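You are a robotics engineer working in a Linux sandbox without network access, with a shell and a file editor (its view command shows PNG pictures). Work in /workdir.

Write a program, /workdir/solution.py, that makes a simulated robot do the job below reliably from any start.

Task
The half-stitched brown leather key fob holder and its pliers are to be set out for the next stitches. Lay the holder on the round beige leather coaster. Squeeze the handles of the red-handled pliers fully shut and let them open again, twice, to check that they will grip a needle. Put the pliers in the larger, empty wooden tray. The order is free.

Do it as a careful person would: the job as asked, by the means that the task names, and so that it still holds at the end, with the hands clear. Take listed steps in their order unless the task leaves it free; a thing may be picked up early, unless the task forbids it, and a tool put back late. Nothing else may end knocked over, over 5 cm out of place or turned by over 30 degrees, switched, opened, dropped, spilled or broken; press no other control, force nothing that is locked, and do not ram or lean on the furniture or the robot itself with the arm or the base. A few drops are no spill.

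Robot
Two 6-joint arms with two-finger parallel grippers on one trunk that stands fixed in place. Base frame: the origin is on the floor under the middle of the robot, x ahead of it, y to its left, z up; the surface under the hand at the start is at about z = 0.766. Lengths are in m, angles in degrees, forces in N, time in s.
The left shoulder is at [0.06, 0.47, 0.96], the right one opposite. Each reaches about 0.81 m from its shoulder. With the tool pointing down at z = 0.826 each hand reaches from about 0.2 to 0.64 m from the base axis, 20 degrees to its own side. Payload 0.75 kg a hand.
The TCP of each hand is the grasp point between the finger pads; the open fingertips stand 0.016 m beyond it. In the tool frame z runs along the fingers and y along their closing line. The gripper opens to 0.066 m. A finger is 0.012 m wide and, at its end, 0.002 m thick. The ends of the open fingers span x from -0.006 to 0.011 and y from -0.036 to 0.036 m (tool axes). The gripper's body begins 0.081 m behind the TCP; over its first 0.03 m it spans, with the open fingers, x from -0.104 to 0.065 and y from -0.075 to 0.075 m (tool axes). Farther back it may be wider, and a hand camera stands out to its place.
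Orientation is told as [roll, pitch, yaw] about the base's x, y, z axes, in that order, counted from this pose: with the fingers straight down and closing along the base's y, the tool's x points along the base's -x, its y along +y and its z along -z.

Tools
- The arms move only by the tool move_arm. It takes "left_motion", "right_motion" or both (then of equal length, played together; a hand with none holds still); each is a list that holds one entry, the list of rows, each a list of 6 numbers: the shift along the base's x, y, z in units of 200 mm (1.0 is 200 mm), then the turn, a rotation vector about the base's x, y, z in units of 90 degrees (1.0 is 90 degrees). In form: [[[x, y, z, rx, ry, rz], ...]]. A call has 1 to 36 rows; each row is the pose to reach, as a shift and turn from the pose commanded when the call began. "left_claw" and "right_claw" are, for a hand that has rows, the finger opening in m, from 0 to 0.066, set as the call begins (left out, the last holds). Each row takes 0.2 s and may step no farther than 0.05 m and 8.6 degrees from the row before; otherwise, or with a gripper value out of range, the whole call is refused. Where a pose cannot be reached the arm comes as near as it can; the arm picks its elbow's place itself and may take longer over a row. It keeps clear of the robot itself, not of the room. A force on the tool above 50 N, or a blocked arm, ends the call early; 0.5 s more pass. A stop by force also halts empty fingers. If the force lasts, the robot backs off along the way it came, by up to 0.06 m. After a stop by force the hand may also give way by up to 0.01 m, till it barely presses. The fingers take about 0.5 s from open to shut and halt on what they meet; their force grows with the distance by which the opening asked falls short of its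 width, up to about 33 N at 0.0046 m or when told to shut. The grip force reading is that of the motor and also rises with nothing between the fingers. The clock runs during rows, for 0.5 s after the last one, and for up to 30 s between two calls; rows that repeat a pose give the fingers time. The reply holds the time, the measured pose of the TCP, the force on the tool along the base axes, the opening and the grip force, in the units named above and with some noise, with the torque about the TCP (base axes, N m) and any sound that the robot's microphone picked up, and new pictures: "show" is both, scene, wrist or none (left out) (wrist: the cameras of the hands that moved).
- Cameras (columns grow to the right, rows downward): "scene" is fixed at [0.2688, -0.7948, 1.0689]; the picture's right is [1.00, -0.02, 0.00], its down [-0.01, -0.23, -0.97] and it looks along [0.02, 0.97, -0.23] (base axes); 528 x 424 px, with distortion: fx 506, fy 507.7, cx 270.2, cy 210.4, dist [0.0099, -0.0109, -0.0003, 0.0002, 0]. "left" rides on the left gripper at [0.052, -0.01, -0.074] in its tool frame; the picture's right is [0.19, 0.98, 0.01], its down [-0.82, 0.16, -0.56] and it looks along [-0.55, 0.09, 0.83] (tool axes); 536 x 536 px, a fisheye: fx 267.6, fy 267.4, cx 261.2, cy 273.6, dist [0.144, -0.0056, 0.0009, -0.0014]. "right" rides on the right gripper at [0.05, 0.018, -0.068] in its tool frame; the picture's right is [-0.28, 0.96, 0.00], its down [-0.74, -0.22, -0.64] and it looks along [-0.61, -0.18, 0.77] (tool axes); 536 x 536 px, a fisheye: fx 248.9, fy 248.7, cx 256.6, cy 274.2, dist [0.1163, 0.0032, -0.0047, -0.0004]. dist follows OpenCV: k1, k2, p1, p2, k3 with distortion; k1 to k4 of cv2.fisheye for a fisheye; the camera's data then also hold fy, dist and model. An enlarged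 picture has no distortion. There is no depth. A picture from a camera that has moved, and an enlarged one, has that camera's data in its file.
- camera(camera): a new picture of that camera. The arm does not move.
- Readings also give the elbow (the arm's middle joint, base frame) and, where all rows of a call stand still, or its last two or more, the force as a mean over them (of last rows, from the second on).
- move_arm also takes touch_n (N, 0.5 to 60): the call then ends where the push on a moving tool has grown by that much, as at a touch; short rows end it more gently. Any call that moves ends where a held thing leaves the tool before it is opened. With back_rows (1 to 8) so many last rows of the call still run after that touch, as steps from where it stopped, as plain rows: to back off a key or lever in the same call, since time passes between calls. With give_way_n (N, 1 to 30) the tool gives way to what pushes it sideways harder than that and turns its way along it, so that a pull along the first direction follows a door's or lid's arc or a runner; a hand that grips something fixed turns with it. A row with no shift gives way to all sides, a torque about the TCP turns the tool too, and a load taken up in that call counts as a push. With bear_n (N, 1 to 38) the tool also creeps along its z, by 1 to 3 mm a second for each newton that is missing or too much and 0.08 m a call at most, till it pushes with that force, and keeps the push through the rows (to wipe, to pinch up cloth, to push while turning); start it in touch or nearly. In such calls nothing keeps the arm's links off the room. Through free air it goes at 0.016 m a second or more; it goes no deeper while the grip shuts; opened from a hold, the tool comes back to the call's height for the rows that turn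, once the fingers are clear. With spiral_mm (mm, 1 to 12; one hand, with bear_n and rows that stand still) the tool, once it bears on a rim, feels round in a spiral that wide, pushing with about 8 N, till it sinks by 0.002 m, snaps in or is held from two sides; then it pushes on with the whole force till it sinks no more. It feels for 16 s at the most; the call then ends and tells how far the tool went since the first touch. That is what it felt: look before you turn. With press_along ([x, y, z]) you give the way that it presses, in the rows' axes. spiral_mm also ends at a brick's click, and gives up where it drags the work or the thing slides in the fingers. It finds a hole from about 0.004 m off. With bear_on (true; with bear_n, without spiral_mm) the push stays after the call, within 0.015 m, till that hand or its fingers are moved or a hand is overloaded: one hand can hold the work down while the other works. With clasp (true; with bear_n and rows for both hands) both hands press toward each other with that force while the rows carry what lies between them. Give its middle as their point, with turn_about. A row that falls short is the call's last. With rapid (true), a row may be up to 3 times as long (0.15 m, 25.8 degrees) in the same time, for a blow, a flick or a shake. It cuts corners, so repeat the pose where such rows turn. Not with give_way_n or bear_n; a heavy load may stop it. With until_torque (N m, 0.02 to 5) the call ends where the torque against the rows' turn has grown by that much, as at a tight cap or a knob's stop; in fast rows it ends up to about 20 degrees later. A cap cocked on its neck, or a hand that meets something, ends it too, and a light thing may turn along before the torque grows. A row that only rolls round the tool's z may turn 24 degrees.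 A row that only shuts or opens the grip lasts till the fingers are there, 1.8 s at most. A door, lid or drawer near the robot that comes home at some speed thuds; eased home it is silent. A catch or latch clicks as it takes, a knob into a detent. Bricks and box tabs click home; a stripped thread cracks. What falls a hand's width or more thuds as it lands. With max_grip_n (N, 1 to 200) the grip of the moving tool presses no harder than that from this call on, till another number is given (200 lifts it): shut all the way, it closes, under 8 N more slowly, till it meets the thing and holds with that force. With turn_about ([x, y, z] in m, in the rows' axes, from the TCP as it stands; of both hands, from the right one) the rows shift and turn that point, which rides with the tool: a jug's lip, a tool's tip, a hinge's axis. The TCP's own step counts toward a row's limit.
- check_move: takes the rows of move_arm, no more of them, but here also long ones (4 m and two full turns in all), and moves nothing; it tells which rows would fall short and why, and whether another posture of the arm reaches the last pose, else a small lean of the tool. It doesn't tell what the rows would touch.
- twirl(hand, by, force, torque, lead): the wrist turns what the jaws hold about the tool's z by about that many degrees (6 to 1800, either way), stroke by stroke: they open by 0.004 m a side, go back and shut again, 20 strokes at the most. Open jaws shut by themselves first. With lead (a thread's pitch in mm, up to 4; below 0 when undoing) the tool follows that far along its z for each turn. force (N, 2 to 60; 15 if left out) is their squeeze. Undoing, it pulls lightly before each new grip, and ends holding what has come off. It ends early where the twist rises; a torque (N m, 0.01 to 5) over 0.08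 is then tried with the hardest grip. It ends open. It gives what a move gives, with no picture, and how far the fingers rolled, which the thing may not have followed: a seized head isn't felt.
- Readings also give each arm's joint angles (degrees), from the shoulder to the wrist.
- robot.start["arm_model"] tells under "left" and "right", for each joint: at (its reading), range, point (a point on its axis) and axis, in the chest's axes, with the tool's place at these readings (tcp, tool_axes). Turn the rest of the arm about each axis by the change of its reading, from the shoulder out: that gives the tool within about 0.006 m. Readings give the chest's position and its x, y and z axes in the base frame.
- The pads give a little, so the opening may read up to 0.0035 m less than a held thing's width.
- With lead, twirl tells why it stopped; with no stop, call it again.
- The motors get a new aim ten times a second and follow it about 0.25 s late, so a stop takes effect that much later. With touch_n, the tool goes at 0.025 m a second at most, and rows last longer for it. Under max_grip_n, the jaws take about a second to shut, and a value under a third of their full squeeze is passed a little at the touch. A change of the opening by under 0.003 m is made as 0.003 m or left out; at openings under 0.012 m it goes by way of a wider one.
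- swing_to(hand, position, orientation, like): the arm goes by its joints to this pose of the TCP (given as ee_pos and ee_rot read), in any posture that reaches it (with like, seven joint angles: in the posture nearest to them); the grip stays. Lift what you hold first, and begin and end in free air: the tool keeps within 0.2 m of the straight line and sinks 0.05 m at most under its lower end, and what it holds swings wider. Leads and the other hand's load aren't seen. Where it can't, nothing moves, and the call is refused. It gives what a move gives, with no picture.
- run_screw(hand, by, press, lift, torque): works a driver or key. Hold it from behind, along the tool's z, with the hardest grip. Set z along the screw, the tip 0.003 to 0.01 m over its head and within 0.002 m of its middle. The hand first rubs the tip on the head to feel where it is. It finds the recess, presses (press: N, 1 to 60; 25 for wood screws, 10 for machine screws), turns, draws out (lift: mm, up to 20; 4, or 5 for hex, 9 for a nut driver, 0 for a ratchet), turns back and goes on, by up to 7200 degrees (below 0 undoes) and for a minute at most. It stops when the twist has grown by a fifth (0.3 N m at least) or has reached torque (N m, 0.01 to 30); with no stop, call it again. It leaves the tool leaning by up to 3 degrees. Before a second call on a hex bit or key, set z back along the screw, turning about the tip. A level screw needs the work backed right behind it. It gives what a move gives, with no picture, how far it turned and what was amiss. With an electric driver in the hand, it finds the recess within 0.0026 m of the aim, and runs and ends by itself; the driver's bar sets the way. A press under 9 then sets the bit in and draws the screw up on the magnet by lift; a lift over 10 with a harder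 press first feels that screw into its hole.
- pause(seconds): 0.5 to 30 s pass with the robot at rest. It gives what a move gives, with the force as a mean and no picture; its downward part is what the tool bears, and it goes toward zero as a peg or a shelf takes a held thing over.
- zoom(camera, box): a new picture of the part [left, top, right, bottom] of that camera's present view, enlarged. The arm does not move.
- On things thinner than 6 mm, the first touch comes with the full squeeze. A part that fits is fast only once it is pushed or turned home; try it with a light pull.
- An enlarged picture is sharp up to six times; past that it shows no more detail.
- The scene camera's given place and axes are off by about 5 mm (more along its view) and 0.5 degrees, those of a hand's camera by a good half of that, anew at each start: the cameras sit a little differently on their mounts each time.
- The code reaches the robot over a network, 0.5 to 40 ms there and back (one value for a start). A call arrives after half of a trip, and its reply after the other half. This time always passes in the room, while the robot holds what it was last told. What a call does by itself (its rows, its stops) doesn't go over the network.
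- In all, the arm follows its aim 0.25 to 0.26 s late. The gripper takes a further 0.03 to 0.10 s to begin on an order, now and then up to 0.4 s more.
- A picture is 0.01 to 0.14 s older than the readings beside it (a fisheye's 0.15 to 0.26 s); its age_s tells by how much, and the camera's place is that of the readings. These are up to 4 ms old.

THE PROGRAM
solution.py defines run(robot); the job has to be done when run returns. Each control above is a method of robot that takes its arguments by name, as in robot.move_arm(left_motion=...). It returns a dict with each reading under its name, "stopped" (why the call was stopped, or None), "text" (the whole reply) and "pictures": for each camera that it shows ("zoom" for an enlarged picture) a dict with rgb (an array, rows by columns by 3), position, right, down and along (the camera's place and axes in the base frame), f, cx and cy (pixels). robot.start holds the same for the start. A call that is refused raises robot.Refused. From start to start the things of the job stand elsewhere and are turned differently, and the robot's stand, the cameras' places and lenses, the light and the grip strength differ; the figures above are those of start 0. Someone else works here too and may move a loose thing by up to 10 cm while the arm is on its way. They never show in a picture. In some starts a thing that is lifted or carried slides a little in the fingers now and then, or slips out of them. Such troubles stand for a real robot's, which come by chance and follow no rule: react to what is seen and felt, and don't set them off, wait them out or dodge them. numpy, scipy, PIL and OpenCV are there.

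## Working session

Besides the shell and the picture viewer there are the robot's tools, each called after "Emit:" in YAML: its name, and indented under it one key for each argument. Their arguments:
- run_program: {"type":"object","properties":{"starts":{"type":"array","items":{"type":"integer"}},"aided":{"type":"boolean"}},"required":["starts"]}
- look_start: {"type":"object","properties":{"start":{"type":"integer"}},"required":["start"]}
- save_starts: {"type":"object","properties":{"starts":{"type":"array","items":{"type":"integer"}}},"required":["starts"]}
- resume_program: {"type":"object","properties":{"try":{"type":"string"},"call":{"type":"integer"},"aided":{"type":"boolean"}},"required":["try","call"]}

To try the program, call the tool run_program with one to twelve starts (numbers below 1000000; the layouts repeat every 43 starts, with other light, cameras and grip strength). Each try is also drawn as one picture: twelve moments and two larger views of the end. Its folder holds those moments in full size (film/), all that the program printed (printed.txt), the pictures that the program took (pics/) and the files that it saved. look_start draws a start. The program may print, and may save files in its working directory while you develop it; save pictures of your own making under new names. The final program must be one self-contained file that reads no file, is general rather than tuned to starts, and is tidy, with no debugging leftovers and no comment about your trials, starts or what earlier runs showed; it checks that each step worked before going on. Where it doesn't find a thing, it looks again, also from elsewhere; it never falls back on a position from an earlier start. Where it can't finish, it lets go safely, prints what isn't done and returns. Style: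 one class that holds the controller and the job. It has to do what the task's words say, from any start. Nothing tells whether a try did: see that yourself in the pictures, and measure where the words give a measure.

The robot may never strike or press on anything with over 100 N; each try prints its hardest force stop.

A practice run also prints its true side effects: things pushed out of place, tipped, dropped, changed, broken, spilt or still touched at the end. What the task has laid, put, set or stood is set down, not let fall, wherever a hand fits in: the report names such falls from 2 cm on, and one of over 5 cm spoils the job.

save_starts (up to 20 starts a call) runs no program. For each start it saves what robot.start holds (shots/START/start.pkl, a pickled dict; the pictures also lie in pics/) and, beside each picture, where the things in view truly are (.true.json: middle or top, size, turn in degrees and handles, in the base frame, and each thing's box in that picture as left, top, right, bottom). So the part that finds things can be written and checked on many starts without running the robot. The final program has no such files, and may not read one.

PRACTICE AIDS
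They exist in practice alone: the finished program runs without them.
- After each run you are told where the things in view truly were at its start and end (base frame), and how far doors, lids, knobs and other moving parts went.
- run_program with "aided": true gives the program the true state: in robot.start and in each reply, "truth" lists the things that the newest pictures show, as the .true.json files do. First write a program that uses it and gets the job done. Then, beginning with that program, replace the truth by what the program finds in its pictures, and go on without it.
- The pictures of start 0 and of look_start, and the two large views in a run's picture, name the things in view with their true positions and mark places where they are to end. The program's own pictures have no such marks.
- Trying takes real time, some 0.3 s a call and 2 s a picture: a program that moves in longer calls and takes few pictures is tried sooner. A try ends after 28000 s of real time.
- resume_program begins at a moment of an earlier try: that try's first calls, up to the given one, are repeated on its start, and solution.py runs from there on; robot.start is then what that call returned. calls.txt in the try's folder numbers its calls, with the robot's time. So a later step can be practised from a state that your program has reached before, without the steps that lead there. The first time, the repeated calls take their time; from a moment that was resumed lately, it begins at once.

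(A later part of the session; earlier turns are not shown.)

```bash
cd /workdir && cat src/c_sense.py
```

```text
class Job:
    """The controller of both arms, and the job that they do."""

    def __init__(self, robot):
        self.robot = robot
        self.state = dict(robot.start)
        self.room = None  # a chart of the distance to the nearest loose thing that has no part in the job
        self.squeezes = 0
        self.set_down_by = {}
        self.arms = {hand: self.describe_arm(hand) for hand in SIDE}

    def describe_arm(self, hand):
        model, picture = self.state["arm_model"][hand], self.state["pictures"][hand]
        points = np.array(model["point"])
        tcp, axes = self.reading(hand)
        camera_axes = rotation(rotation_vector(np.array([picture[k] for k in ("right", "down", "along")]).T))
        return SimpleNamespace(
            shoulder=points[1] + self.state["chest position"],
            upper=length(points[3] - points[1]), fore=length(points[5] - points[3]),
            hand=length(model["tcp"] - points[5]), max_lean=model["range"][1][1] * DEG + UPPER_ARM_KINK,
            mount=axes.T @ (picture["position"] - tcp), mount_axes=axes.T @ camera_axes,
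            errors=np.zeros(8), bench=None, views=[], matches=np.zeros((0, 8)),
            overview=[], edges=None, things={}, load=None)

    # ---------------------------------------------------------------------------------- kinematics

    def reading(self, hand, state=None):
        """The TCP and the tool's axes as the motors tell them."""
        state = state or self.state
        axes = Rotation.from_euler("xyz", state[hand + "_ee_rot"], degrees=True).as_matrix() @ DOWNWARD
        return np.array(state[hand + "_ee_pos"]), axes

    def posture(self, hand, tcp, axes):
        """The elbow-up posture for TCP poses: the angle, axis and pivot of each joint."""
        arm = self.arms[hand]
        wrist = tcp - arm.hand * axes[..., 2]
        span = wrist - arm.shoulder
        stretch, radius, outward = length(span), length(span[..., :2]), unit(span * [1, 1, 0])
        cosine = (stretch ** 2 + arm.upper ** 2 - arm.fore ** 2) / (2 * stretch * arm.upper)
        lean = np.arctan2(radius, span[..., 2]) - np.arccos(np.clip(cosine, -1, 1))
        upper = np.sin(lean)[..., None] * outward + np.cos(lean)[..., None] * UP
        elbow = arm.shoulder + arm.upper * upper
        fore, across = unit(wrist - elbow), np.cross(UP, outward)
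        fold, bend = (np.arccos(np.clip(dot(fore, link), -1, 1)) for link in (upper, axes[..., 2]))
        waist = np.arctan2(span[..., 1], span[..., 0])
        joint_axes = np.broadcast_arrays(UP, across, across, fore, unit(np.cross(fore, axes[..., 2])), axes[..., 2])
        pivots = np.broadcast_arrays(arm.shoulder, arm.shoulder, elbow, wrist, wrist, wrist)
        spin = np.stack(joint_axes, axis=-1)
        shift = np.stack([np.cross(a, tcp - p) for a, p in zip(joint_axes, pivots)], axis=-1)
        return SimpleNamespace(angles=np.stack([waist, lean, fold, 0 * bend, bend, 0 * bend], axis=-1),
                               waist=waist, lean=lean, bend=bend, stretch=stretch, radius=radius,
                               spin=spin, shift=shift)

    def corrected(self, hand, tcp, axes, sign=1):
        """Turns read TCP poses into true ones or, with sign -1, true ones into read ones."""
        posture = self.posture(hand, tcp, axes)
        errors = sign * np.r_[0, self.arms[hand].errors[:5]]
        return tcp + posture.shift @ errors, rotation(posture.spin @ errors) @ axes

    def pose(self, hand):
        tcp, axes = self.corrected(hand, *self.reading(hand))
        return tcp + axes @ TIP, axes

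    def to_reading(self, hand, tip, axes):
        return self.corrected(hand, tip - axes @ TIP, axes, -1)

    # --------------------------------------------------------------------------------- calibration

    def add_view(self, hand, shot):
        """Files a hand's picture with its pose, and matches it with the most alike of the earlier ones."""
        arm, picture = self.arms[hand], shot["pictures"][hand]
        tcp, axes = self.reading(hand, shot)
        posture = self.posture(hand, tcp, axes)
        clear = clear_pixels(picture, arm.mount, arm.mount_axes, shot[hand + "_opening"])
        view = SimpleNamespace(hand=hand, picture=picture, tcp=tcp, axes=axes, spin=posture.spin,
                               shift=posture.shift, clear=clear, tones=np.log(picture["rgb"] + np.float32(10)))
        view.rays, view.marks = features(picture, clear)
        unlike = {k: length(old.tcp - tcp) + 0.1 * length(rotation_vector(old.axes.T @ axes))
                  for k, old in enumerate(arm.views) if length(old.tcp - tcp) > 0.025}
        for k in sorted(unlike, key=unlike.get)[:4]:
            rays = matched_rays(arm.views[k], view)
            arm.matches = np.r_[arm.matches, np.c_[np.tile([k, len(arm.views)], (len(rays), 1)), rays]]
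        arm.views.append(view)
        return view

    def cameras(self, hand, views, errors):
        """The true places and axes of the camera in these views, if the readings have these errors."""
        arm, joints = self.arms[hand], np.r_[0, errors[:5]]
        axes = rotation([v.spin @ joints for v in views]) @ np.array([v.axes for v in views])
        places = np.array([v.tcp + v.shift @ joints for v in views]) + axes @ arm.mount
        return places, axes @ arm.mount_axes @ rotation(errors[5:8])

    def calibrate(self, hand):
        """Fits the errors of the readings and the height of the bench to all matched features."""
        arm = self.arms[hand]
        first, second = arm.matches[:, :2].astype(int).T

        def sight_lines(x):
            places, axes = self.cameras(hand, arm.views, x)
            return (places[first], apply(axes[first], arm.matches[:, 2:5]),
                    places[second], apply(axes[second], arm.matches[:, 5:8]))

        def misses(x):
            """By how many pixels the two sight lines of each match miss each other."""
            p, a, q, b = sight_lines(x)
            across_a, across_b = np.cross(q - p, a), np.cross(q - p, b)
            return 260 * dot(across_a, b) / np.hypot(length(across_a), length(across_b))

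        def misses_on_bench(x):
            """The same, and by how many pixels they fail to meet on the bench."""
            p, a, q, b = sight_lines(x)
            spot = p + a * ((x[8] - p[:, 2]) / np.minimum(a[:, 2], -0.01))[:, None]
            return np.r_[misses(x), 180 * dot(np.cross(unit(spot - q), b), unit(np.cross(q - p, b)))]

        tolerances = [1.0, 0.5, 0.5]
        if arm.bench is None:
            for tolerance in np.geomspace(20, 0.5, 10):
                arm.errors = robust_step(misses, arm.errors, tolerance, ERROR_SPREAD)
            p, a, q, b = sight_lines(arm.errors)
            normal = np.cross(a, b)
            depth = dot(np.cross(q - p, b), normal) / (dot(normal, normal) + 1e-12)
            heights = (p[:, 2] + depth * a[:, 2])[(length(normal) > 0.15) & (a[:, 2] < -0.6) & (depth < 0.6)]
            if len(heights) < 40:
                raise RuntimeError(f"the {hand} camera does not show the bench")
            arm.bench = max(heights, key=lambda z: np.sum(np.abs(heights - z) < 0.003))
            tolerances = np.geomspace(2, 0.5, 10)
        x = np.r_[arm.errors, arm.bench]
        for tolerance in tolerances:
            x = robust_step(misses_on_bench, x, tolerance, np.r_[ERROR_SPREAD, 10.0])
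        arm.errors, arm.bench = x[:8], x[8]

    # ------------------------------------------------------------------------------------- finding

    def project(self, view, points, height):
        """The sight lines of a view to plane points at a height over the bench, and their pixels."""
        arm = self.arms[view.hand]
        (place,), (axes,) = self.cameras(view.hand, [view], arm.errors)
        rays = at_height(points, arm.bench + height) - place
        return rays, to_pixels(view.picture, rays @ axes)

    def blend(self, views, plane, height, blur, measure):
        """Measures something on a level plane in each view, and blends the results, the steepest views foremost."""
        total, weights = 0.0, 0.0
        for view in views:
            rays, pixels = self.project(view, plane, height)
            seen = cv2.GaussianBlur(sample(view.clear, pixels), (0, 0), blur) > 0.9
            weight = seen * np.clip(-unit(rays)[..., 2], 0, 1) ** 16
            total, weights = total + weight[..., None] * measure(sample(view.tones, pixels), rays), weights + weight
        return np.float32(total / np.maximum(weights, 1e-30)[..., None]), weights > 1e-15

    def slopes(self, views, colour, plane, height, blur):
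        """For each point of a level plane: the step in colour across it, if it is seen, and the camera's slant."""
        def measure(tones, rays):
            image = cv2.GaussianBlur(tones @ colour, (0, 0), blur)
            return np.dstack([*np.gradient(image * 2.5 * blur), rays[..., :2] / rays[..., 2:]])

        values, seen = self.blend(views, plane, height, blur, measure)
        return values[..., :2], seen, values[..., 2:]

    def candidates(self, shape, views, centre, half, lift):
        """The best few rough places of a shape within half of centre, as x, y, yaw and size."""
        step, border = 0.002, 80
        plane = grid(centre, np.asarray(half) + border * step, step)
        directions = heading(np.arange(16) * np.pi / 8).astype(np.float32)
        votes = []
        for part in shape.layers:
            slope, _, slant = self.slopes(views, shape.colour, plane, lift + part.z, 1.1)
            slope = slope / np.hypot(length(slope), shape.contrast)[..., None]
            votes.append([part.rectify(slope @ d) ** 3 * (np.digitize(slant @ d, part.shown) == 1) for d in directions])
        inner = plane[border:-border, border:-border]
        rows, columns = inner.shape[:2]
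        settings = combinations(shape.yaws, shape.sizes)
        best, winner = np.full((rows, columns), -np.inf, np.float32), np.zeros((rows, columns), int)
        for index, (yaw, size) in enumerate(settings):
            score = np.zeros_like(best)
            for part, vote in zip(shape.layers, votes):
                cells = np.rint(turned(part.edges[:, :2], yaw) * size / step).astype(int) + border
                bins = np.rint((part.edges[:, 2] + yaw) * 8 / np.pi).astype(int) % 16
                for (i, j), k in zip(cells, bins):
                    score += vote[k][i:i + rows, j:j + columns]
            winner[score > best] = index
            best = np.maximum(best, score)
        found = []
        for _ in range(4):
            cell = np.unravel_index(best.argmax(), best.shape)
            found.append(np.r_[inner[cell], settings[winner[cell]]])
            best[length(inner - inner[cell]) < 0.02] = -np.inf
        return found

    def fit(self, shape, views, guess, lift):
        """Lays a shape exactly on the edges near a rough place; its score tells how well they agree."""
        step = 0.0006
        extent = max(length(part.edges[:, :2]).max() for part in shape.layers)
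        plane = grid(guess[:2], 1.25 * extent + 0.015, step)
        scale = 0.002 * np.array([1, 1, 1 / extent, 1 / extent])
        sights = np.array([self.project(view, guess[:2], 0.0)[0] for view in views])
        slant = min(sights[:, :2] / sights[:, 2:], key=length)
        shown = [part.edges[np.digitize(heading(part.edges[:, 2] + guess[2]) @ slant, part.shown) == 1]
                 for part in shape.layers]

        def probe(x, fields):
            """For each edge point: the step in colour across it, along it, and whether it is seen."""
            rows = []
            for part, edges, (slope, seen, _) in zip(shape.layers, shown, fields):
                cells = ((x[:2] + x[3] * turned(edges[:, :2], x[2]) - plane[0, 0]) / step).T
                values = np.stack([map_coordinates(slope[..., k], cells, order=1) for k in (0, 1)], axis=-1)
                values = part.rectify(turned(values, -edges[:, 2] - x[2]))
                rows.append(np.c_[values, map_coordinates(seen, cells, order=0)])
            return np.concatenate(rows).T

        def misfit(change):
            across = probe(x + change * scale, fields)[0]
            return 2e-4 * dot(change, change) - np.tanh(across / (4 * shape.contrast)).mean()

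        x = np.array(guess, float)
        for blur in (3.0, 1.3):
            fields = [self.slopes(views, shape.colour, plane, lift + part.z * x[3], blur) for part in shape.layers]
            x = x + scale * minimize(misfit, np.zeros(4), method="Nelder-Mead",
                                     options={"initial_simplex": np.eye(5, 4) - 0.2, "xatol": 0.02, "fatol": 1e-4}).x
            if blur == 3.0:
                across, along, seen = probe(x, fields)
        agreement = (across / np.sqrt(across ** 2 + along ** 2 + shape.contrast ** 2)) ** 3
        support = np.mean(agreement * seen) * (shape.sizes[0] - 0.1 < x[3] < shape.sizes[-1] + 0.15)
        return SimpleNamespace(xy=x[:2], yaw=x[2], size=x[3], lift=lift,
                               seen=seen.mean(), support=support, score=support / max(seen.mean(), 0.7))

    def fits(self, name, views, centre, half, lift=0.0):
        """The convincing fits of a thing within half of centre and by lift over the bench, the best first."""
        shape = SHAPES[name]
        found = [self.fit(shape, views, guess, lift) for guess in self.candidates(shape, views, centre, half, lift)]
        return sorted((thing for thing in found if thing.score >= shape.sure), key=lambda thing: -thing.score)

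    def note(self, hand, name, thing):
        """Keeps where a hand saw a thing; the other hand keeps a sighting of its own unless the thing has moved."""
        mine, theirs = self.arms[hand].things, self.arms[other(hand)].things
        if theirs.get(name) is mine.get(name) or displacement(name, theirs[name], thing) > 0.03:
            theirs[name] = thing
        mine[name] = thing

    def photograph(self, hand):
        return self.command(hand, np.zeros((1, 6)), show="wrist")

    def look(self, hand):
        view = self.add_view(hand, self.photograph(hand))
        self.calibrate(hand)
        return view

    def hide(self, view, name, thing):
        """Blanks a thing out of a view, so that it does not count against what lies beneath it."""
        _, pixels = self.project(view, outline(name, thing), thing.lift + np.array([[0.0], [0.014]]))
        cv2.fillConvexPoly(view.clear, cv2.convexHull(pixels.reshape(-1, 2).astype(np.int32)), 0)

    def refit(self, name, view):
        """Fits a thing near where it is known to be, and tells how far from there it came out."""
        known = self.arms[view.hand].things[name]
        thing = self.fit(SHAPES[name], [view], np.r_[known.xy, known.yaw, known.size], known.lift)
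        return thing, displacement(name, known, thing)

    def spot(self, name, view):
        """Finds a thing in a view: by a part of it if it has stayed in place, else by most of it."""
        things = self.arms[view.hand].things
        if name == "coaster":
            self.hide(view, "holder", things["holder"])
        thing, shift = self.refit(name, view)
        if thing.support / max(thing.seen, 0.3) < SHAPES[name].in_place or shift > 0.01:
            found = self.fits(name, [view], things[name].xy, 0.14, things[name].lift)
            if not found:
                return False
            thing = found[0]
        if name == "pliers":  # they look larger when they lie or lean on something
            shift = (things[name].size / thing.size - 1) * self.project(view, thing.xy, thing.lift)[0]
            thing = placed(things[name], thing.xy + shift[:2], thing.yaw, max(thing.lift + shift[2], 0.0))
        self.note(view.hand, name, thing)
        return True

    def inspect(self, hand, *names):
        """Looks for things from above the first one, from up to three sides, and failing that all over the bench."""
        arm = self.arms[hand]
        self.park(other(hand))
        for turn in (0, 50 * DEG, -50 * DEG):
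            middle = at_height(outline(names[0], arm.things[names[0]]).mean(axis=0), arm.bench + LOOKOUT)
            yaw = self.posture(hand, middle, DOWNWARD).waist + turn
            self.travel(hand, middle - at_height(0.04 * heading(yaw), 0.0), tool_axes(yaw))
            view = self.look(hand)
            names = [name for name in names if not self.spot(name, view)]
            if not names:
                return
        self.survey(names)

    def scan(self, hand, height, shift):
        """Photographs this hand's half of the bench from above, and parks the hand."""
        arm, side, shots = self.arms[hand], SIDE[hand], []
        for x, y, yaw, pitch in SURVEY + shift:
            self.travel(hand, np.array([x, side * y, height]), tool_axes(side * yaw * DEG, pitch * DEG))
            shots.append(self.photograph(hand))
        if not arm.views:
            arm.mount = mount_from_fingers([shot["pictures"][hand] for shot in shots], arm.mount, arm.mount_axes)
        arm.overview = [self.add_view(hand, shot) for shot in shots]
        self.calibrate(hand)
        self.park(hand)
        slope, seen, _ = self.slopes(arm.overview, LIGHTNESS, grid(WORK_CENTRE, WORK_HALF, 0.002), 0.002, 1.1)
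        arm.edges = cv2.dilate(np.where(seen, length(slope), 1).astype(np.float32), np.ones((11, 11)))

    def survey(self, names):
        """Searches the whole bench for these things with both hands, if need be again from other places."""
        for shift in ([0, 0, 0, 0], [-0.04, -0.05, -30, -5], [0.02, 0.04, 25, 10]):
            for hand in SIDE:
                self.park(hand)
            for hand in SIDE:
                self.scan(hand, self.high(), shift)
            missing = []
            for name in names:
                sightings = [(self.merit(hand, name, thing), hand, thing) for hand, arm in self.arms.items()
                             for thing in self.fits(name, arm.overview, WORK_CENTRE, WORK_HALF)]
                sightings = sorted((s for s in sightings if s[0] >= SHAPES[name].sure), key=lambda s: s[0])
                for _, hand, thing in sightings:
                    self.note(hand, name, thing)
                if not sightings:
                    missing.append(name)
            names = missing
            if not names:
                self.chart_room()
                return
        raise LookupError("not found: " + ", ".join(names))

    def merit(self, hand, name, thing):
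        """The score of a sighting, less the edges inside a thing that should be plain and empty."""
        if name not in BASES.values():
            return thing.score
        inside = (ground(name, thing) + thing.xy) / 2
        return thing.score - max(np.median(look_up(self.arms[hand].edges, inside, 1.0)) - 0.1, 0)

    def chart_room(self):
        """Charts the needles and other loose things by the grey lines that they make on the wood; threads are dark."""
        plane = grid(WORK_CENTRE, WORK_HALF, 0.001)
        bare = np.ones(plane.shape[:2], bool)
        for arm in self.arms.values():
            values, seen = self.blend(arm.overview, plane, 0.0005, 6.0, lambda tones, _: streaks(tones))
            (grey, dark), (usual_grey, usual_dark) = np.moveaxis(values, -1, 0), np.percentile(values[seen], 40, axis=0)
            marks = np.uint8((grey > 2.5 * usual_grey + 0.005) & (dark - usual_dark < 5.5 * grey))
            for name, thing in arm.things.items():
                corners = np.int32((outline(name, thing) - plane[0, 0])[:, ::-1] * 1000)
                cv2.polylines(cv2.fillConvexPoly(marks, corners, 0), [corners], True, 0, 20)
            _, labels, stats, _ = cv2.connectedComponentsWithStats(marks)
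            bare &= (labels == 0) | (stats[labels, cv2.CC_STAT_AREA] < 40)
        self.room = 0.001 * cv2.distanceTransform(np.uint8(bare), cv2.DIST_L2, 5)
```

```bash
cd /workdir && cat src/d_move.py src/e_job.py
```

```text
    # -------------------------------------------------------------------------------------- moving

    def command(self, hand, rows, **options):
        """Plays rows of shifts and rotation vectors, counted from the present command."""
        scaled = rows / np.repeat([0.2, 90 * DEG], 3)
        reply = self.robot.move_arm(**{hand + "_motion": [scaled.tolist()]}, **options)
        self.state.update(reply)
        if reply["stopped"]:
            raise RuntimeError(f"the {hand} hand was stopped: {reply['stopped']}")
        return reply

    def lead(self, hand):
        """How far the command of each joint is ahead of the joint, judged by the motors' torque."""
        tcp, axes = self.reading(hand)
        posture = self.posture(hand, tcp, axes)
        levers = posture.shift - np.cross(posture.spin.T, self.arms[hand].hand * axes[:, 2]).T
        force, torque = (np.array(self.state[hand + key]) for key in ("_contact_force", "_wrist_torque"))
        return -np.r_[force @ levers[:, :3], torque @ posture.spin[:, 3:]] * SOFTNESS

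    def coordinates(self, hand, tip, axes):
        """A pose as six numbers that can be blended without winding the wrist past its stop."""
        lean, yaw = lean_and_yaw(axes)
        waist = self.posture(hand, tip, axes).waist
        return np.r_[tip, turned(lean[:2], -yaw), waist + wrap(yaw - waist)]

    def rows_along(self, hand, path):
        """Rows that lead the soft joints along a path of coordinates, ahead by what their friction takes."""
        arm = self.arms[hand]
        frames = rotation(path[:, 5:] * UP) @ rotation(at_height(path[:, 3:5], 0.0)) @ DOWNWARD
        tcps, frames = self.to_reading(hand, path[:, :3], frames)
        spans = tcps - arm.hand * frames[..., 2] - arm.shoulder
        room = np.sqrt(MAX_STRETCH ** 2 - spans[:, 2] ** 2)
        tcps -= unit(spans * [1, 1, 0]) * np.maximum(length(spans[:, :2]) - room, 0)[:, None]
        tcps[0], frames[0] = self.reading(hand)
        posture = self.posture(hand, tcps, frames)
        limits = (FRICTION + FRICTION_PER_REACH * posture.radius[:, None, None]) * SOFTNESS
        leads = [self.lead(hand)]
        excess = leads[0] - np.clip(leads[0], *limits[0])
        limits += [np.minimum(excess, 0), np.maximum(excess, 0)]
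        for step, limit in zip(np.diff(posture.angles, axis=0), limits[1:]):
            leads.append(np.clip(leads[-1] + 10 * step, *limit))
        tcps = tcps + apply(posture.shift, leads)
        frames = rotation(apply(posture.spin, leads)) @ frames
        steps = np.diff(np.c_[tcps, rotation_vector(frames @ frames[0].T)], axis=0)
        parts = 1 + np.maximum(length(steps[:, :3]) / 0.048, length(steps[:, 3:]) / (8.3 * DEG)).astype(int)
        return np.cumsum(np.repeat(steps / parts[:, None], parts, axis=0), axis=0)[:36]

    def move(self, hand, tip, axes, pace=BRISK, bow=(0.0, 0.0)):
        """Moves to a pose, starting and ending softly."""
        start, goal = self.coordinates(hand, *self.pose(hand)), self.coordinates(hand, tip, axes)
        steps = np.diff(curve(start, goal, bow, np.linspace(0, 1, 21)), axis=0)
        count = 1.57 * max(length(steps[:, :3]).sum(), length(steps[:, 3:]).sum() / 3.2) / pace
        legs = 1 + int(count / 28)
        share = (1 - np.cos(np.linspace(0, np.pi, 3 + int(count / legs)))) / 2
        for leg in range(legs):
            self.command(hand, self.rows_along(hand, curve(start, goal, bow, (leg + np.r_[share, 1]) / legs)))

    def settle(self, hand, tip, axes, tolerance):
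        """Moves to a pose and corrects what is left of the error across the bench."""
        for _ in range(4):
            self.move(hand, tip, axes, CALM)
            if length((self.pose(hand)[0] - tip) * [1, 1, 0.3]) < tolerance:
                break

    def move_to_height(self, hand, z, pace=BRISK):
        tip, axes = self.pose(hand)
        self.move(hand, at_height(tip[:2], z), axes, pace)

    def travel(self, hand, tip, axes, pace=BRISK):
        """Goes up, across and down, so that the way across lies as high as the higher end."""
        rise = tip[2] - self.pose(hand)[0][2]
        if rise > 0.02:
            self.move_to_height(hand, tip[2], pace)
        elif rise < -0.03:
            self.move(hand, tip - rise * UP, axes, pace)
        self.move(hand, tip, axes, pace)

    def high(self):
        """A height at which the tips are clear of all that stands on the bench."""
        benches = [arm.bench for arm in self.arms.values() if arm.bench is not None]
        return benches[0] + HIGH if benches else min(self.robot.start[hand + "_ee_pos"][2] for hand in SIDE) + 0.02

    def park(self, hand):
        place = np.array([PARK[0], SIDE[hand] * PARK[1], self.high()])
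        if length(self.pose(hand)[0] - place) > 0.03:
            self.travel(hand, place, DOWNWARD)

    def relax(self, hand, share):
        """Takes the command a share of the way back to where the hand is, so that it no longer presses."""
        posture, lead = self.posture(hand, *self.reading(hand)), share * self.lead(hand)
        self.command(hand, -np.outer([0.5, 1], np.r_[posture.shift @ lead, posture.spin @ lead]))

    def grip(self, hand, opening, force=200):
        """Opens or shuts the fingers, and tells the opening at which they came to rest."""
        self.command(hand, np.zeros((5, 6)), max_grip_n=force, **{hand + "_claw": opening})
        return self.state[hand + "_opening"]

    # ------------------------------------------------------------------------------------ planning

    def floor(self, hand, xy):
        """How high over the bench fingertips come to stand around plane points."""
        tray, coaster = (self.arms[hand].things[name] for name in ("tray", "coaster"))
        return (TRAY_FLOOR * tray.size * (depth_inside(tray, xy) > 0)
                + COASTER_TOP * coaster.size * (length(xy - coaster.xy) < COASTER_RADIUS + 0.01))

    def grasp_pose(self, hand, thing, grasp, above=0.0):
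        """The hand's poses for grasps on a thing, or that far above them."""
        yaw = thing.yaw + grasp.yaw + grasp.skew
        xy = thing.xy + thing.size * turned(np.stack([grasp.x, grasp.y], axis=-1), thing.yaw)
        z = self.floor(hand, xy) + grasp.height + TIP_HALF_WIDTH * np.abs(np.sin(grasp.pitch)) + above
        # The finger nearer to the robot rides a little higher, lest it catch on the bench's edge.
        roll = grasp.roll + 1.2 * DEG * np.sin(yaw)
        return at_height(xy, self.arms[hand].bench + z), tool_axes(yaw, grasp.pitch, roll)

    def clearance(self, hand, tip, axes, opening):
        """The room that the gripper has to spare at poses: to the tray's walls, the bench and the robot's plate."""
        arm, tray = self.arms[hand], self.arms[hand].things["tray"]
        rim = arm.bench + TRAY_RIM * tray.size + 0.012
        fingers, body = gripper_corners(tip, axes, opening)
        depth, above_rim = depth_inside(tray, fingers[..., :12, :2]), fingers[..., :12, 2] > rim
        walls = np.maximum(np.min(depth + above_rim, axis=-1), np.min(above_rim - depth - TRAY_WALL, axis=-1))
        beneath = np.where(depth_inside(tray, body[..., :2]) > -0.035, rim, arm.bench + 0.018)
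        rooms = [walls - 0.004, np.min(body[..., 2] - beneath, axis=-1)]
        tcp, read_axes = self.to_reading(hand, tip, axes)
        for corners in [fingers, body] + gripper_corners(tcp + read_axes @ TIP, read_axes, opening):
            rooms.append(np.maximum(corners[..., 0] - PLATE_FRONT, corners[..., 2] - PLATE_TOP).min(axis=-1))
        return np.min(rooms, axis=0)

    def hazard(self, points, margin):
        """From 1 where one of the plane points meets a loose thing, toward 0 where all keep off by many margins."""
        return np.exp(-look_up(self.room, points, 0.0).min(axis=-1) / margin)

    def brink(self, hand, points):
        """Above 1 where the middle of plane points is much nearer to the bench's edge than tray and coaster are."""
        safe = min(self.arms[hand].things[base].xy[0] for base in BASES.values())
        return np.maximum(safe - points[..., 0].mean(axis=-1), 0) / 0.05

    def strain(self, hand, thing, grasp, above=0.0):
        """How awkward grasps are; infinite if out of reach or without room for the gripper."""
        arm = self.arms[hand]
        tip, axes = self.grasp_pose(hand, thing, grasp)
        posture = self.posture(hand, *self.to_reading(hand, tip, axes))
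        raised = self.posture(hand, *self.to_reading(hand, tip + 0.025 * UP, axes))
        stretch = np.maximum(posture.stretch, raised.stretch)
        twist = np.abs(wrap(lean_and_yaw(axes)[1] - posture.waist))
        clearance = self.clearance(hand, tip + above * UP, axes, grasp.opening)
        possible = ((stretch < MAX_STRETCH) & (posture.lean < arm.max_lean - 1.5 * DEG) & (posture.radius > 0.13)
                    & (np.abs(posture.bend - 67 * DEG) < 52 * DEG) & (twist < 145 * DEG) & (clearance > 0))
        cost = (np.exp((stretch - MAX_STRETCH) / 0.008) + np.exp((posture.lean - arm.max_lean) / (3 * DEG))
                + (twist / (150 * DEG)) ** 4 + np.exp(-clearance / 0.004)
                + 4 * self.hazard(gripper_corners(tip, axes, grasp.opening)[0][..., :4, :2], 0.008))
        return np.where(possible, cost, np.inf)

    def plan(self, grip, targets, hand):
        """The cheapest of a hand's grasps and the target that suits it; the cost is infinite if there is none."""
        grasps = grip.grasps.copy()
        grasps.cost += self.strain(hand, self.arms[hand].things[grip.name], grasps)
        grasps = grasps[np.argsort(grasps.cost)[:120]]
        places, cost = (targets if np.isfinite(grasps.cost[0]) else self.in_place)(hand, grip.name)
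        cost = cost + grasps.cost[:, None] + self.strain(hand, places, squared_up(grasps)[:, None])
        i, k = np.unravel_index(cost.argmin(), cost.shape)
        return SimpleNamespace(cost=cost[i, k], hand=hand, grip=grip, grasp=grasps[i], targets=targets,
                               place=placed(places, places.xy[k], places.yaw[k]))

    def choose(self, ways, hand=None):
        """The plan for the first way that works, by this hand if it can."""
        for grip, targets in ways:
            for hands in ([hand], [other(hand)]) if hand else (SIDE,):
                plan = min((self.plan(grip, targets, each) for each in hands), key=lambda plan: plan.cost)
                if np.isfinite(plan.cost):
                    return plan
        raise LookupError(f"no hand reaches the {ways[0][0].name}")

    def ways(self, name):
        """How to grip a thing and where to bring it: straight to its base, or else by way of the bench."""
        if name == "pliers":
            return [(ONE_HANDLE, self.in_tray), (ONE_HANDLE, self.on_the_way)]
        return [(FLANGE_EDGES, self.on_coaster), (FLANGE_EDGES, self.on_the_way), (ASKEW_SIDES, self.on_the_way)]

    def in_place(self, hand, name):
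        """Like the other targets, gives places for a thing and their costs: here just the one it has."""
        thing = self.arms[hand].things[name]
        return placed(thing, thing.xy[None], np.r_[thing.yaw]), np.zeros(1)

    def in_tray(self, hand, name):
        """Places well inside the tray, best where a hand has room to squeeze the handles."""
        thing, tray = (self.arms[hand].things[key] for key in (name, "tray"))
        x, y, yaw = combinations(np.arange(-2, 3) * 0.012, (-0.015, 0, 0.015), np.arange(0, 360, 10) * DEG).T
        xy = tray.xy + turned(np.c_[x, y] + 0.03 * thing.size * heading(yaw), tray.yaw)
        room = depth_inside(tray, outline(name, placed(thing, xy, tray.yaw + yaw))).min(axis=-1)
        roomy = room > 0.01
        places = placed(thing, xy[roomy], tray.yaw + yaw[roomy])
        squeeze = np.min([self.strain(each, places, BOTH_HANDLES.plain[:, None]) for each in SIDE], axis=(0, 1))
        return places, (0.02 / room[roomy]) ** 2 + np.minimum(3 * squeeze, 20)

    def on_coaster(self, hand, name):
        thing, coaster = (self.arms[hand].things[key] for key in (name, "coaster"))
        turn = np.arange(-170, 181, 10) * DEG
        return placed(thing, np.tile(coaster.xy, (len(turn), 1)), thing.yaw + turn), (turn / np.pi) ** 2

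    def on_the_way(self, hand, name):
        """Places on the bare bench from which one of the hands can bring a thing to its base."""
        thing, tray = (self.arms[hand].things[key] for key in (name, "tray"))
        x, y, turn = combinations(*[np.arange(-11, 12) * 0.02] * 2, np.arange(-160, 181, 20) * DEG).T
        xy, yaw = thing.xy + np.c_[x, y], thing.yaw + turn
        points = ground(name, placed(thing, xy, yaw))
        cost = (10 * self.hazard(points, 0.012) + 5 * self.brink(hand, points) ** 2 + (turn / np.pi) ** 2
                + 6 * length(points.mean(axis=1) - ground(name, thing).mean(axis=0)))
        barred = depth_inside(tray, points) > -0.025
        for key in {"coaster", "holder", "pliers"} - {name}:
            barred |= length(points - outline(key, self.arms[hand].things[key]).mean(axis=0)) < 0.065
        cost[barred.any(axis=1)] = np.inf
        best = np.argsort(cost)[:500]
        places, onward = placed(thing, xy[best], yaw[best]), []
        grip, goal = self.ways(name)[0]
        grasps = grip.plain[:, None]
        for taker in SIDE:
            goals, goal_cost = goal(taker, name)
            delivery = np.min(goal_cost + self.strain(taker, goals, grasps), axis=1, keepdims=True)
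            onward.append(grasps.cost + delivery + 3 * self.strain(taker, places, grasps))
        return places, cost[best] + np.min(onward, axis=(0, 1))

    def load_at(self, hand, tip, yaw):
        """Where the thing that a hand holds is, with the tip at such places and the tool turned by yaw."""
        arm = self.arms[hand]
        grasp, origin = arm.load.grasp, arm.load.origin
        xy = tip[..., :2] - origin.size * turned([grasp.x, grasp.y], yaw - grasp.yaw)
        return placed(origin, xy, yaw - grasp.yaw, tip[..., 2] - arm.bench)

    def route(self, hand, place):
        """The bow of a way over bare bench, where a slip does no harm, and whether it crosses the tray's wall."""
        load, tray = self.arms[hand].load, self.arms[hand].things["tray"]
        start = self.coordinates(hand, *self.pose(hand))
        goal = self.coordinates(hand, *self.grasp_pose(hand, place, load.grasp))
        bows = combinations(np.arange(-10, 11) * 0.015, np.arange(-4, 5) * 0.015)
        paths = curve(start, goal, bows, np.linspace(0, 1, 31))
        passed = self.load_at(hand, paths[..., :3], paths[..., 5])
        points = ground(load.name, passed)
        depth = depth_inside(tray, points)
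        over_wall = (depth.max(axis=-1) > -0.015) & (depth.min(axis=-1) < 0)
        strain = np.minimum(self.strain(hand, passed, load.grasp, CARRY), 10) / 10
        risk = 0.1 + 4 * self.hazard(points, 0.012) + self.brink(hand, points) ** 2 + np.maximum(over_wall, strain ** 2)
        best = np.argmin(dot(risk[:, 1:], length(np.diff(paths[..., :2], axis=1))))
        return bows[best], over_wall[best].any()

    # ------------------------------------------------------------------------------------ handling

    def approach(self, name, ways, hand):
        """Brings open fingers to just above a thing, looking at each height; starts over if it has moved."""
        level, in_doubt = 0, True
        for _ in range(16):
            if level < 2:
                plan = self.choose(ways, hand)
            hand, thing = plan.hand, self.arms[plan.hand].things[name]
            tip, axes = self.grasp_pose(hand, thing, plan.grasp, (HOVER, 0.06, 0.035, 0.0)[level])
            offset = self.coordinates(hand, tip, axes) - self.coordinates(hand, *self.pose(hand))
            if length(offset[:2]) + 0.04 * length(offset[3:]) > (np.inf, 0.07, 0.03, 0.012)[level]:
                level = 0
                continue
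            if level == 3:
                return plan
            if level == 0:
                self.park(other(hand))
                self.travel(hand, tip, axes)
            else:
                self.move(hand, tip, axes, CALM)
            level += 1
            if not self.spot(name, self.look(hand)) and in_doubt:
                self.inspect(hand, name)
                level, in_doubt = 0, displacement(name, thing, self.arms[hand].things[name]) > 0.005
        raise RuntimeError(f"the hand does not come to rest over the {name}")

    def touch_down(self, hand, thing, grasp):
        """Goes down a little beyond a grasp's pose, eases off, and tells how far above that pose it was halted."""
        tip, axes = self.grasp_pose(hand, thing, grasp)
        self.settle(hand, tip + 0.013 * UP, axes, 0.002)
        for share in (0.9, 0.4):
            self.move(hand, tip - PRESS * UP, axes, GENTLE)
            halt = self.pose(hand)[0][2]
            self.relax(hand, share)
            if self.pose(hand)[0][2] < halt + 0.0015:
                break
        return halt - tip[2]

    def straddle(self, name, ways, hand):
        """Sets the fingertips down on both sides of the part to be gripped."""
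        plan = self.approach(name, ways, hand)
        if plan.grasp.opening < OPEN:
            self.grip(plan.hand, plan.grasp.opening)
        height = self.touch_down(plan.hand, self.arms[plan.hand].things[name], plan.grasp)
        if height > plan.grip.ledge + 0.005:
            raise RuntimeError(f"the fingers were halted {height * 1000:.0f} mm too high at the {name}")
        plan.grasp.height = np.clip(height, 0, plan.grip.ledge)
        return plan

    def clasp(self, plan):
        """Shuts the fingers, and checks by their opening that they have the right part between them."""
        grip, size = plan.grip, self.arms[plan.hand].things[plan.grip.name].size
        width = self.grip(plan.hand, 0.0, grip.force)
        if not grip.widths[0] < width / size < grip.widths[1]:
            self.grip(plan.hand, plan.grasp.opening)
            raise RuntimeError(f"the fingers shut to {width * 1000:.0f} mm at the {grip.name}")

    def rise(self, hand):
        """Draws the fingers up and clear of what they held, and opens them fully."""
        bench = self.arms[hand].bench
        if bench is not None and self.pose(hand)[0][2] < bench + 0.04:
            self.move_to_height(hand, bench + 0.05, 0.012)
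        if bench is not None and self.pose(hand)[0][2] < bench + HOVER - 0.02:
            self.move_to_height(hand, bench + HOVER)
        if self.state[hand + "_opening"] < OPEN - 0.004:
            self.grip(hand, OPEN)

    def carried(self, hand):
        """Where the thing that a hand holds is now."""
        tip, axes = self.pose(hand)
        return self.load_at(hand, tip, lean_and_yaw(axes)[1])

    def carry_to(self, hand, place):
        """Carries the load to above a place, no higher than it must."""
        arm = self.arms[hand]
        bow, over_wall = self.route(hand, place)
        tip, axes = self.grasp_pose(hand, place, arm.load.grasp, CARRY)
        tip[2] += over_wall * TRAY_RIM * arm.things["tray"].size - self.floor(hand, tip[:2])
        for _ in range(2):
            if self.pose(hand)[0][2] < tip[2] - 0.005:
                self.move_to_height(hand, tip[2], 0.012)
        self.move(hand, tip, axes, STEADY, bow)
        if self.state[hand + "_opening"] < EMPTY:
            raise RuntimeError(f"the {arm.load.name} slipped out")

    def check_tray(self, hand):
        """Makes sure, by the little that shows around the load, that the tray has not been moved."""
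        view = self.look(hand)
        self.hide(view, self.arms[hand].load.name, self.carried(hand))
        tray, shift = self.refit("tray", view)
        if tray.seen > 0.12 and (tray.support < 0.4 * tray.seen or shift > 0.015):
            raise RuntimeError("the tray is no longer where it was")

    def release(self, hand):
        """Opens the fingers and draws them up, noting that the load lies below them."""
        load, thing = self.arms[hand].load, self.carried(hand)
        self.note(hand, load.name, placed(thing, thing.xy, thing.yaw, self.floor(hand, self.pose(hand)[0][:2])))
        self.arms[hand].load = None
        self.grip(hand, load.grasp.opening)
        self.rise(hand)

    def transfer(self, name):
        """Takes a thing and sets it down on its base, or on the way there."""
        hand = self.choose(self.ways(name)).hand
        self.inspect(hand, BASES[name])
        plan = self.straddle(name, self.ways(name), hand)
        hand, arm = plan.hand, self.arms[plan.hand]
        self.set_down_by.pop(name, None)
        self.clasp(plan)
        arm.load = SimpleNamespace(name=name, grasp=squared_up(plan.grasp), origin=arm.things[name])
        self.carry_to(hand, plan.place)
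        if plan.targets == self.in_tray:
            self.check_tray(hand)
        if self.touch_down(hand, plan.place, arm.load.grasp) > 0.012:
            raise RuntimeError(f"the {name} met something on the way down")
        self.release(hand)
        if plan.targets != self.on_the_way:
            self.set_down_by[name] = hand

    def let_go(self):
        """After a trouble: puts back what is still held, and lifts both hands clear."""
        for hand, arm in self.arms.items():
            with suppress(RuntimeError, self.robot.Refused):
                if arm.load and self.grip(hand, 0.0) > EMPTY:
                    self.carry_to(hand, arm.load.origin)
                    self.touch_down(hand, arm.load.origin, arm.load.grasp)
            with suppress(RuntimeError, self.robot.Refused):
                if arm.load:
                    self.release(hand)
                self.rise(hand)

    # ------------------------------------------------------------------------------------- the job

    def find_things(self):
        self.survey(list(SHAPES))
        return True

    def deliver(self, name):
        """Tells whether a thing lies on its base, set down there by hand; if not, brings it a step nearer."""
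        hand = self.set_down_by.get(name)
        if hand:
            self.inspect(hand, name, BASES[name])
            thing, base = (self.arms[hand].things[key] for key in (name, BASES[name]))
            if name == "pliers" and depth_inside(base, outline(name, thing)).min() > -0.003:
                return True
            if name == "holder" and length(thing.xy - base.xy) < 0.014:
                return True
        self.transfer(name)
        return False

    def test_pliers(self):
        """Squeezes the handles shut and lets them open, till that has been done twice."""
        if self.squeezes == 2:
            return True
        if not any(np.isfinite(self.plan(BOTH_HANDLES, self.in_place, hand).cost) for hand in SIDE):
            self.transfer("pliers")
            return False
        plan = self.straddle("pliers", [(BOTH_HANDLES, self.in_place)], None)
        while self.squeezes < 2:
            self.clasp(plan)
            self.squeezes += 1
            self.grip(plan.hand, OPEN)
            if not self.spot("pliers", self.look(plan.hand)):
                raise RuntimeError("the handles are not seen open between the fingers")
        self.rise(plan.hand)
        return True

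    def withdraw(self):
        for hand in SIDE:
            self.park(hand)
        return True

    def attempt(self, step):
        """Repeats a step till it tells that it is done, or till a thing is lost or out of reach."""
        for _ in range(12):
            try:
                if step():
                    return True
            except (RuntimeError, LookupError, self.robot.Refused) as trouble:
                print("Trouble:", trouble)
                self.let_go()
                if isinstance(trouble, LookupError):
                    break
        return False

    def run(self):
        steps = {"put the pliers in the tray": lambda: self.deliver("pliers"),
                 "squeeze the pliers shut twice": self.test_pliers,
                 "lay the holder on the coaster": lambda: self.deliver("holder")}
        undone = list(steps)
        if self.attempt(self.find_things):
            for _ in range(2):  # the second round sees whether it all still holds
                undone = [task for task, step in steps.items() if not self.attempt(step)]
        self.attempt(self.withdraw)
        for task in undone:
            print("Not done:", task)


def run(robot):
    Job(robot).run()
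```

```bash
cd /workdir && cat src/z_debug.py src/x_exp.py tools/ed.py; ls runs | tail -30; ls tools
```

```text
# ==== development harness ====
import pickle, time, traceback
np.set_printoptions(suppress=True, precision=1, linewidth=220)
def mm(v): return np.round(np.asarray(v) * 1000, 1)
def th(t): return f"xy {mm(t.xy)} yaw {wrap(t.yaw)/DEG:.1f} size {t.size:.3f} lift {mm(t.lift)}" + (f" score {t.score:.2f}/{t.support/max(t.seen,0.01):.2f} seen {t.seen:.2f}" if hasattr(t, "score") else "")
class Debug(Job):
    def say(self, *a):
        print(f"[{self.n} t{self.state['time']:.0f}]", *a, file=self.log, flush=True)
    def __init__(self, robot):
        self.log = open("log.txt", "w"); self.n = 0; self.spots = []; self.joints = []; self.last = []; self.path = None
        super().__init__(robot)
    def tell(self, r, tag):
        T = {t["name"]: t for t in r.get("truth") or []}
        o = [f"{k[:6]} {mm(T[k]['centre'])} y{T[k].get('yaw')} t{T[k].get('tilt')}" for k in ("needle-nose pliers", "leather key fob holder") if k in T]
        if T: self.say("  TRUE", tag, *o, "joint", T.get("pliers handle", {}).get("now"))
    def rows_along(self, hand, path):
        self.path = path; return super().rows_along(hand, path)
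    def command(self, hand, rows, **o):
        self.n += 1; path, self.path = self.path, None
        before = (self.reading(hand), self.lead(hand))
        try: r = super().command(hand, rows, **o)
        except RuntimeError as e:
            self.say("STOP", e, len(rows), "F", self.state[hand + "_contact_force"], "open", mm(self.state[hand + "_opening"]), "tip", mm(self.pose(hand)[0])); raise
        if path is not None:
            frames = rotation(path[:, 5:] * UP) @ rotation(at_height(path[:, 3:5], 0.0)) @ DOWNWARD
            self.joints.append(dict(n=self.n, hand=hand, rows=rows, want=self.to_reading(hand, path[:, :3], frames), before=before, after=(self.reading(hand), self.lead(hand)),
                                    load=self.arms[hand].load and self.arms[hand].load.name, z=path[-1, 2] - (self.arms[hand].bench or 0)))
        if self.arms[hand].load: self.tell(r, "held")
        return r
    def move(self, hand, tip, axes, *a, **k):
        super().move(hand, tip, axes, *a, **k)
        p, r = self.pose(hand); b = self.arms[hand].bench or 0
        self.say("  move", hand, mm(tip - b * UP), "err", mm(p - tip), rotation_vector(r @ axes.T) / DEG, "F", self.state[hand + "_contact_force"], "open", mm(self.state[hand + "_opening"]), "str", mm(self.posture(hand, *self.reading(hand)).stretch))
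    def grip(self, hand, opening, *a, **k):
        if opening and self.state[hand + "_grip_force"] > 3 and PEEK and 0: self.tell(self.robot.camera(camera=hand), "before opening"); self.n += 1
        r = super().grip(hand, opening, *a, **k)
        self.say("grip", hand, mm(opening), "->", mm(r), self.state[hand + "_grip_force"], "tip", mm(self.pose(hand)[0] - (self.arms[hand].bench or 0) * UP))
        if opening == 0 and PEEK: self.tell(self.robot.camera(camera=hand), "shut"); self.n += 1
        return r
    def calibrate(self, hand):
        super().calibrate(hand); a = self.arms[hand]
        self.say("  cal", hand, len(a.matches), a.errors / DEG, mm(a.bench), "mount", mm(a.mount))
    def fit(self, *a, **k):
        t = super().fit(*a, **k); self.last.append(t); return t
    def keep(self, name, views, ok, L, tag):
        self.say(tag if ok else "MISS", name, views[0].hand, len(views), th(L[0]), [round(float(t.score), 2) for t in L[1:]])
        arm = self.arms[views[0].hand]
        self.spots.append(dict(n=self.n, name=name, ok=ok, thing=L[0], hand=views[0].hand, views=[[id(w) for w in arm.views].index(id(v)) for v in views], errors=arm.errors, bench=arm.bench))
    def spot(self, name, view):
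        self.last = []; r = super().spot(name, view)
        if len(self.last) == 1: self.keep(name, [view], r, self.last, "same")
        self.last = []
        return r
    def fits(self, name, views, *a, **k):
        if len(self.last) == 1: self.say("  not confirmed", name, th(self.last[0]))
        self.last = []; r = super().fits(name, views, *a, **k)
        self.keep(name, views, bool(r), sorted(self.last, key=lambda t: -t.score), "see"); self.last = []
        return r
    def choose(self, *a, **k):
        p = super().choose(*a, **k)
        self.say("plan", p.grip.name, p.hand, np.r_[mm([p.grasp.x, p.grasp.y]), np.r_[p.grasp.yaw, p.grasp.skew, p.grasp.pitch, p.grasp.roll] / DEG].round(), round(p.cost, 2), p.targets.__name__, th(p.place)); return p
    def route(self, hand, place):
        r = super().route(hand, place); self.say("route", mm(r[0]), r[1]); return r
    def check_tray(self, hand):
        self.last = []
        try: super().check_tray(hand)
        finally: self.keep("tray", [self.arms[hand].views[-1]], True, self.last, "check"); self.last = []
    def let_go(self):
        self.say("TROUBLE", str(__import__("sys").exc_info()[1])[:90]); super().let_go()
    def touch_down(self, hand, *a, **k):
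        r = super().touch_down(hand, *a, **k); self.say("touch", mm(r)); return r
    def dump(self):
        for a in self.arms.values():
            a.matches = a.matches.astype(np.float32)
            for v in a.views: v.tones = v.marks = v.rays = None; v.clear = v.clear > 0.5
        pickle.dump((self.arms, self.spots), open("job.pkl", "wb")); np.save("room.npy", np.float16(self.room)); pickle.dump(self.joints, open("joints.pkl", "wb"))
def run(robot):
    global PEEK, print
    import builtins
    print = lambda *a, **k: builtins.print(*([a[0], "slip"] if len(a) > 1 and "left the tool" in str(a[1]) and not k else a), **k)
    PEEK = "truth" in robot.start
    job = Debug(robot); t = time.process_time()
    try: job.run()
    except Exception: print(traceback.format_exc()[-700:])
    print("calls", job.n, "cpu", round(time.process_time() - t)); job.dump()
def probe_plate(job):
    out = []
    for hand, y in (("left", 0.007), ("left", 0.15), ("right", -0.01)):
      tcp0, ax0 = job.reading(hand)
      for z in (0.735, 0.76, 0.79):
        for yaw in (-180, -135, -110, -90, -70, -45, 0, 45, 90):
          for pitch, roll in ((0, 0), (-20, 0), (20, 0), (0, -8), (0, 8)):
            if (hand, y) != ("left", 0.007) and (pitch or roll or z != 0.735): continue
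            ax = tool_axes(SIDE[hand] * yaw * DEG, pitch * DEG, roll * DEG)
            rv = rotation_vector(ax @ ax0.T); half = rotation_vector(tool_axes(SIDE[hand] * yaw * DEG / 2) @ ax0.T)
            xs = np.arange(0.31, 0.145, -0.005)
            rows = [np.r_[np.array([0.33, y, 0.85]) - tcp0, half]] + [np.r_[np.array([x, y, z]) - ax @ TIP - tcp0, rv] for x in xs]
            try: r = job.robot.check_move(**{hand + "_motion": [(np.array(rows) / np.repeat([0.2, 90 * DEG], 3)).tolist()]})
            except job.robot.Refused as e: r = {"text": "REFUSED " + str(e)}
            out.append((hand, y, z, yaw, pitch, roll, {k: v for k, v in r.items() if k != "pictures"}))
    pickle.dump(out, open("probe.pkl", "wb"))
def shuttle(job):
    job.survey(list(SHAPES))
    for name, spot in (("holder", FLANGE_EDGES),) * 3 + (("pliers", JOINT),) * 2:
        try:
            plan = job.straddle(name, [(spot, job.in_place)]); hand = plan.hand; arm = job.arms[hand]
            job.take(plan); o = arm.load.origin
            for j in range(7):
                job.carry_to(hand, placed(o, o.xy + [0.0 if name == "pliers" else -0.05 * (j % 2), 0.05 * (j % 2) * (name == "pliers")], o.yaw, 0.0))
                job.photograph(hand)
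            job.touch_down(hand, o, arm.load.grasp); job.release(hand)
        except RuntimeError as e:
            job.say("TROUBLE", e); job.let_go()
def run(robot):
    global PEEK
    PEEK = True
    job = Debug(robot); job.squeezes = 2
    try:
        if abs(robot.start["left_ee_pos"][0] - L7) < 0.001: probe_plate(job)
        shuttle(job)
    except Exception: print(traceback.format_exc()[-700:])
    job.dump()
L7 = 0.3859
def sub(path, old, new):
    s=open(path).read(); assert s.count(old)==1,(path,old,s.count(old)); open(path,'w').write(s.replace(old,new))
def between(path, a, b, new):
    s=open(path).read(); i=s.index(a); j=s.index(b,i) if b else len(s); open(path,'w').write(s[:i]+new+s[j:])
A,B,C,D,E,Z=('/workdir/src/'+n for n in('a_head.py','b_shapes.py','c_sense.py','d_move.py','e_job.py','z_debug.py'))
005_start11
006_start0
006_start1
006_start2
006_start7
007_start10
007_start3
007_start7
008_start1
008_start11
008_start14
008_start7
009_start0
009_start2
009_start4
009_start5
009_start6
009_start8
010_start12
010_start13
010_start15
010_start16
010_start17
010_start18
010_start19
010_start9
011_start16
012_start16
013_start16
014_start16
alts.py
ba.py
ba2.py
base_exp.py
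col.py
core.py
dbg.py
ed.py
fing.py
fric.py
fric2.py
fric3.py
geo.py
held.py
leadchk.py
mos.py
needles.py
off1.py
off2.py
off3.py
off4.py
off5.py
offplan.py
offroute.py
reach.py
roots.py
shape.py
shape2.py
shape3.py
sheet.py
truth.py
tune.py
zooms.py
```

```bash
cd /workdir && tail -60 solution.py; ls runs/014_start16; cat runs/014_start16/log.txt | cut -c1-220
```

```text
import numpy as np
def run(robot):
    def go(d,n=6,**k):
        rows=np.outer(np.linspace(0,1,n+1)[1:],np.r_[np.array(d[:3])/200,np.array(d[3:] or [0,0,0])/90])
        return robot.move_arm(right_motion=[rows.tolist()],**k)
    P=robot.camera(camera="scene")["pictures"]["scene"]
    def zoom(r):
        d=np.array(r["right_ee_pos"])+[0.0,-0.01,-0.018]-P["position"]; z=d@P["along"]
        u,v=P["cx"]+P["f"]*(d@P["right"])/z,P["cy"]+P["f"]*(d@P["down"])/z
        T={t["name"]:t for t in robot.zoom(camera="scene",box=[int(u-42),int(v-35),int(u+42),int(v+35)])["truth"]}
        print(r["right_ee_pos"],r["right_opening"],r["right_contact_force"],r["stopped"],*[(T[k]["centre"],T[k].get("tilt")) for k in("leather key fob holder",) if k in T])
    go([0,0,30,22,-6,0],8)
    zoom(go([5,-12,0],6,right_claw=0.028))
    go([0,0,-14,-10,3,0],8)
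    zoom(go([0,0,-10,-4,1,0],8)); zoom(go([2,-4,-20,-10,3,0],8))
    [go([-1.5,-4.5,0],2,right_claw=c) for c in (0.037,0.046,0.055)]; zoom(go([-1.5,-4.5,0],2,right_claw=0.066))
    zoom(go([0,0,40],8)); zoom(go([0,0,60],8))
calls.txt
film
film.png
pics
printed.txt
solution.pycat: runs/014_start16/log.txt: No such file or directory
```

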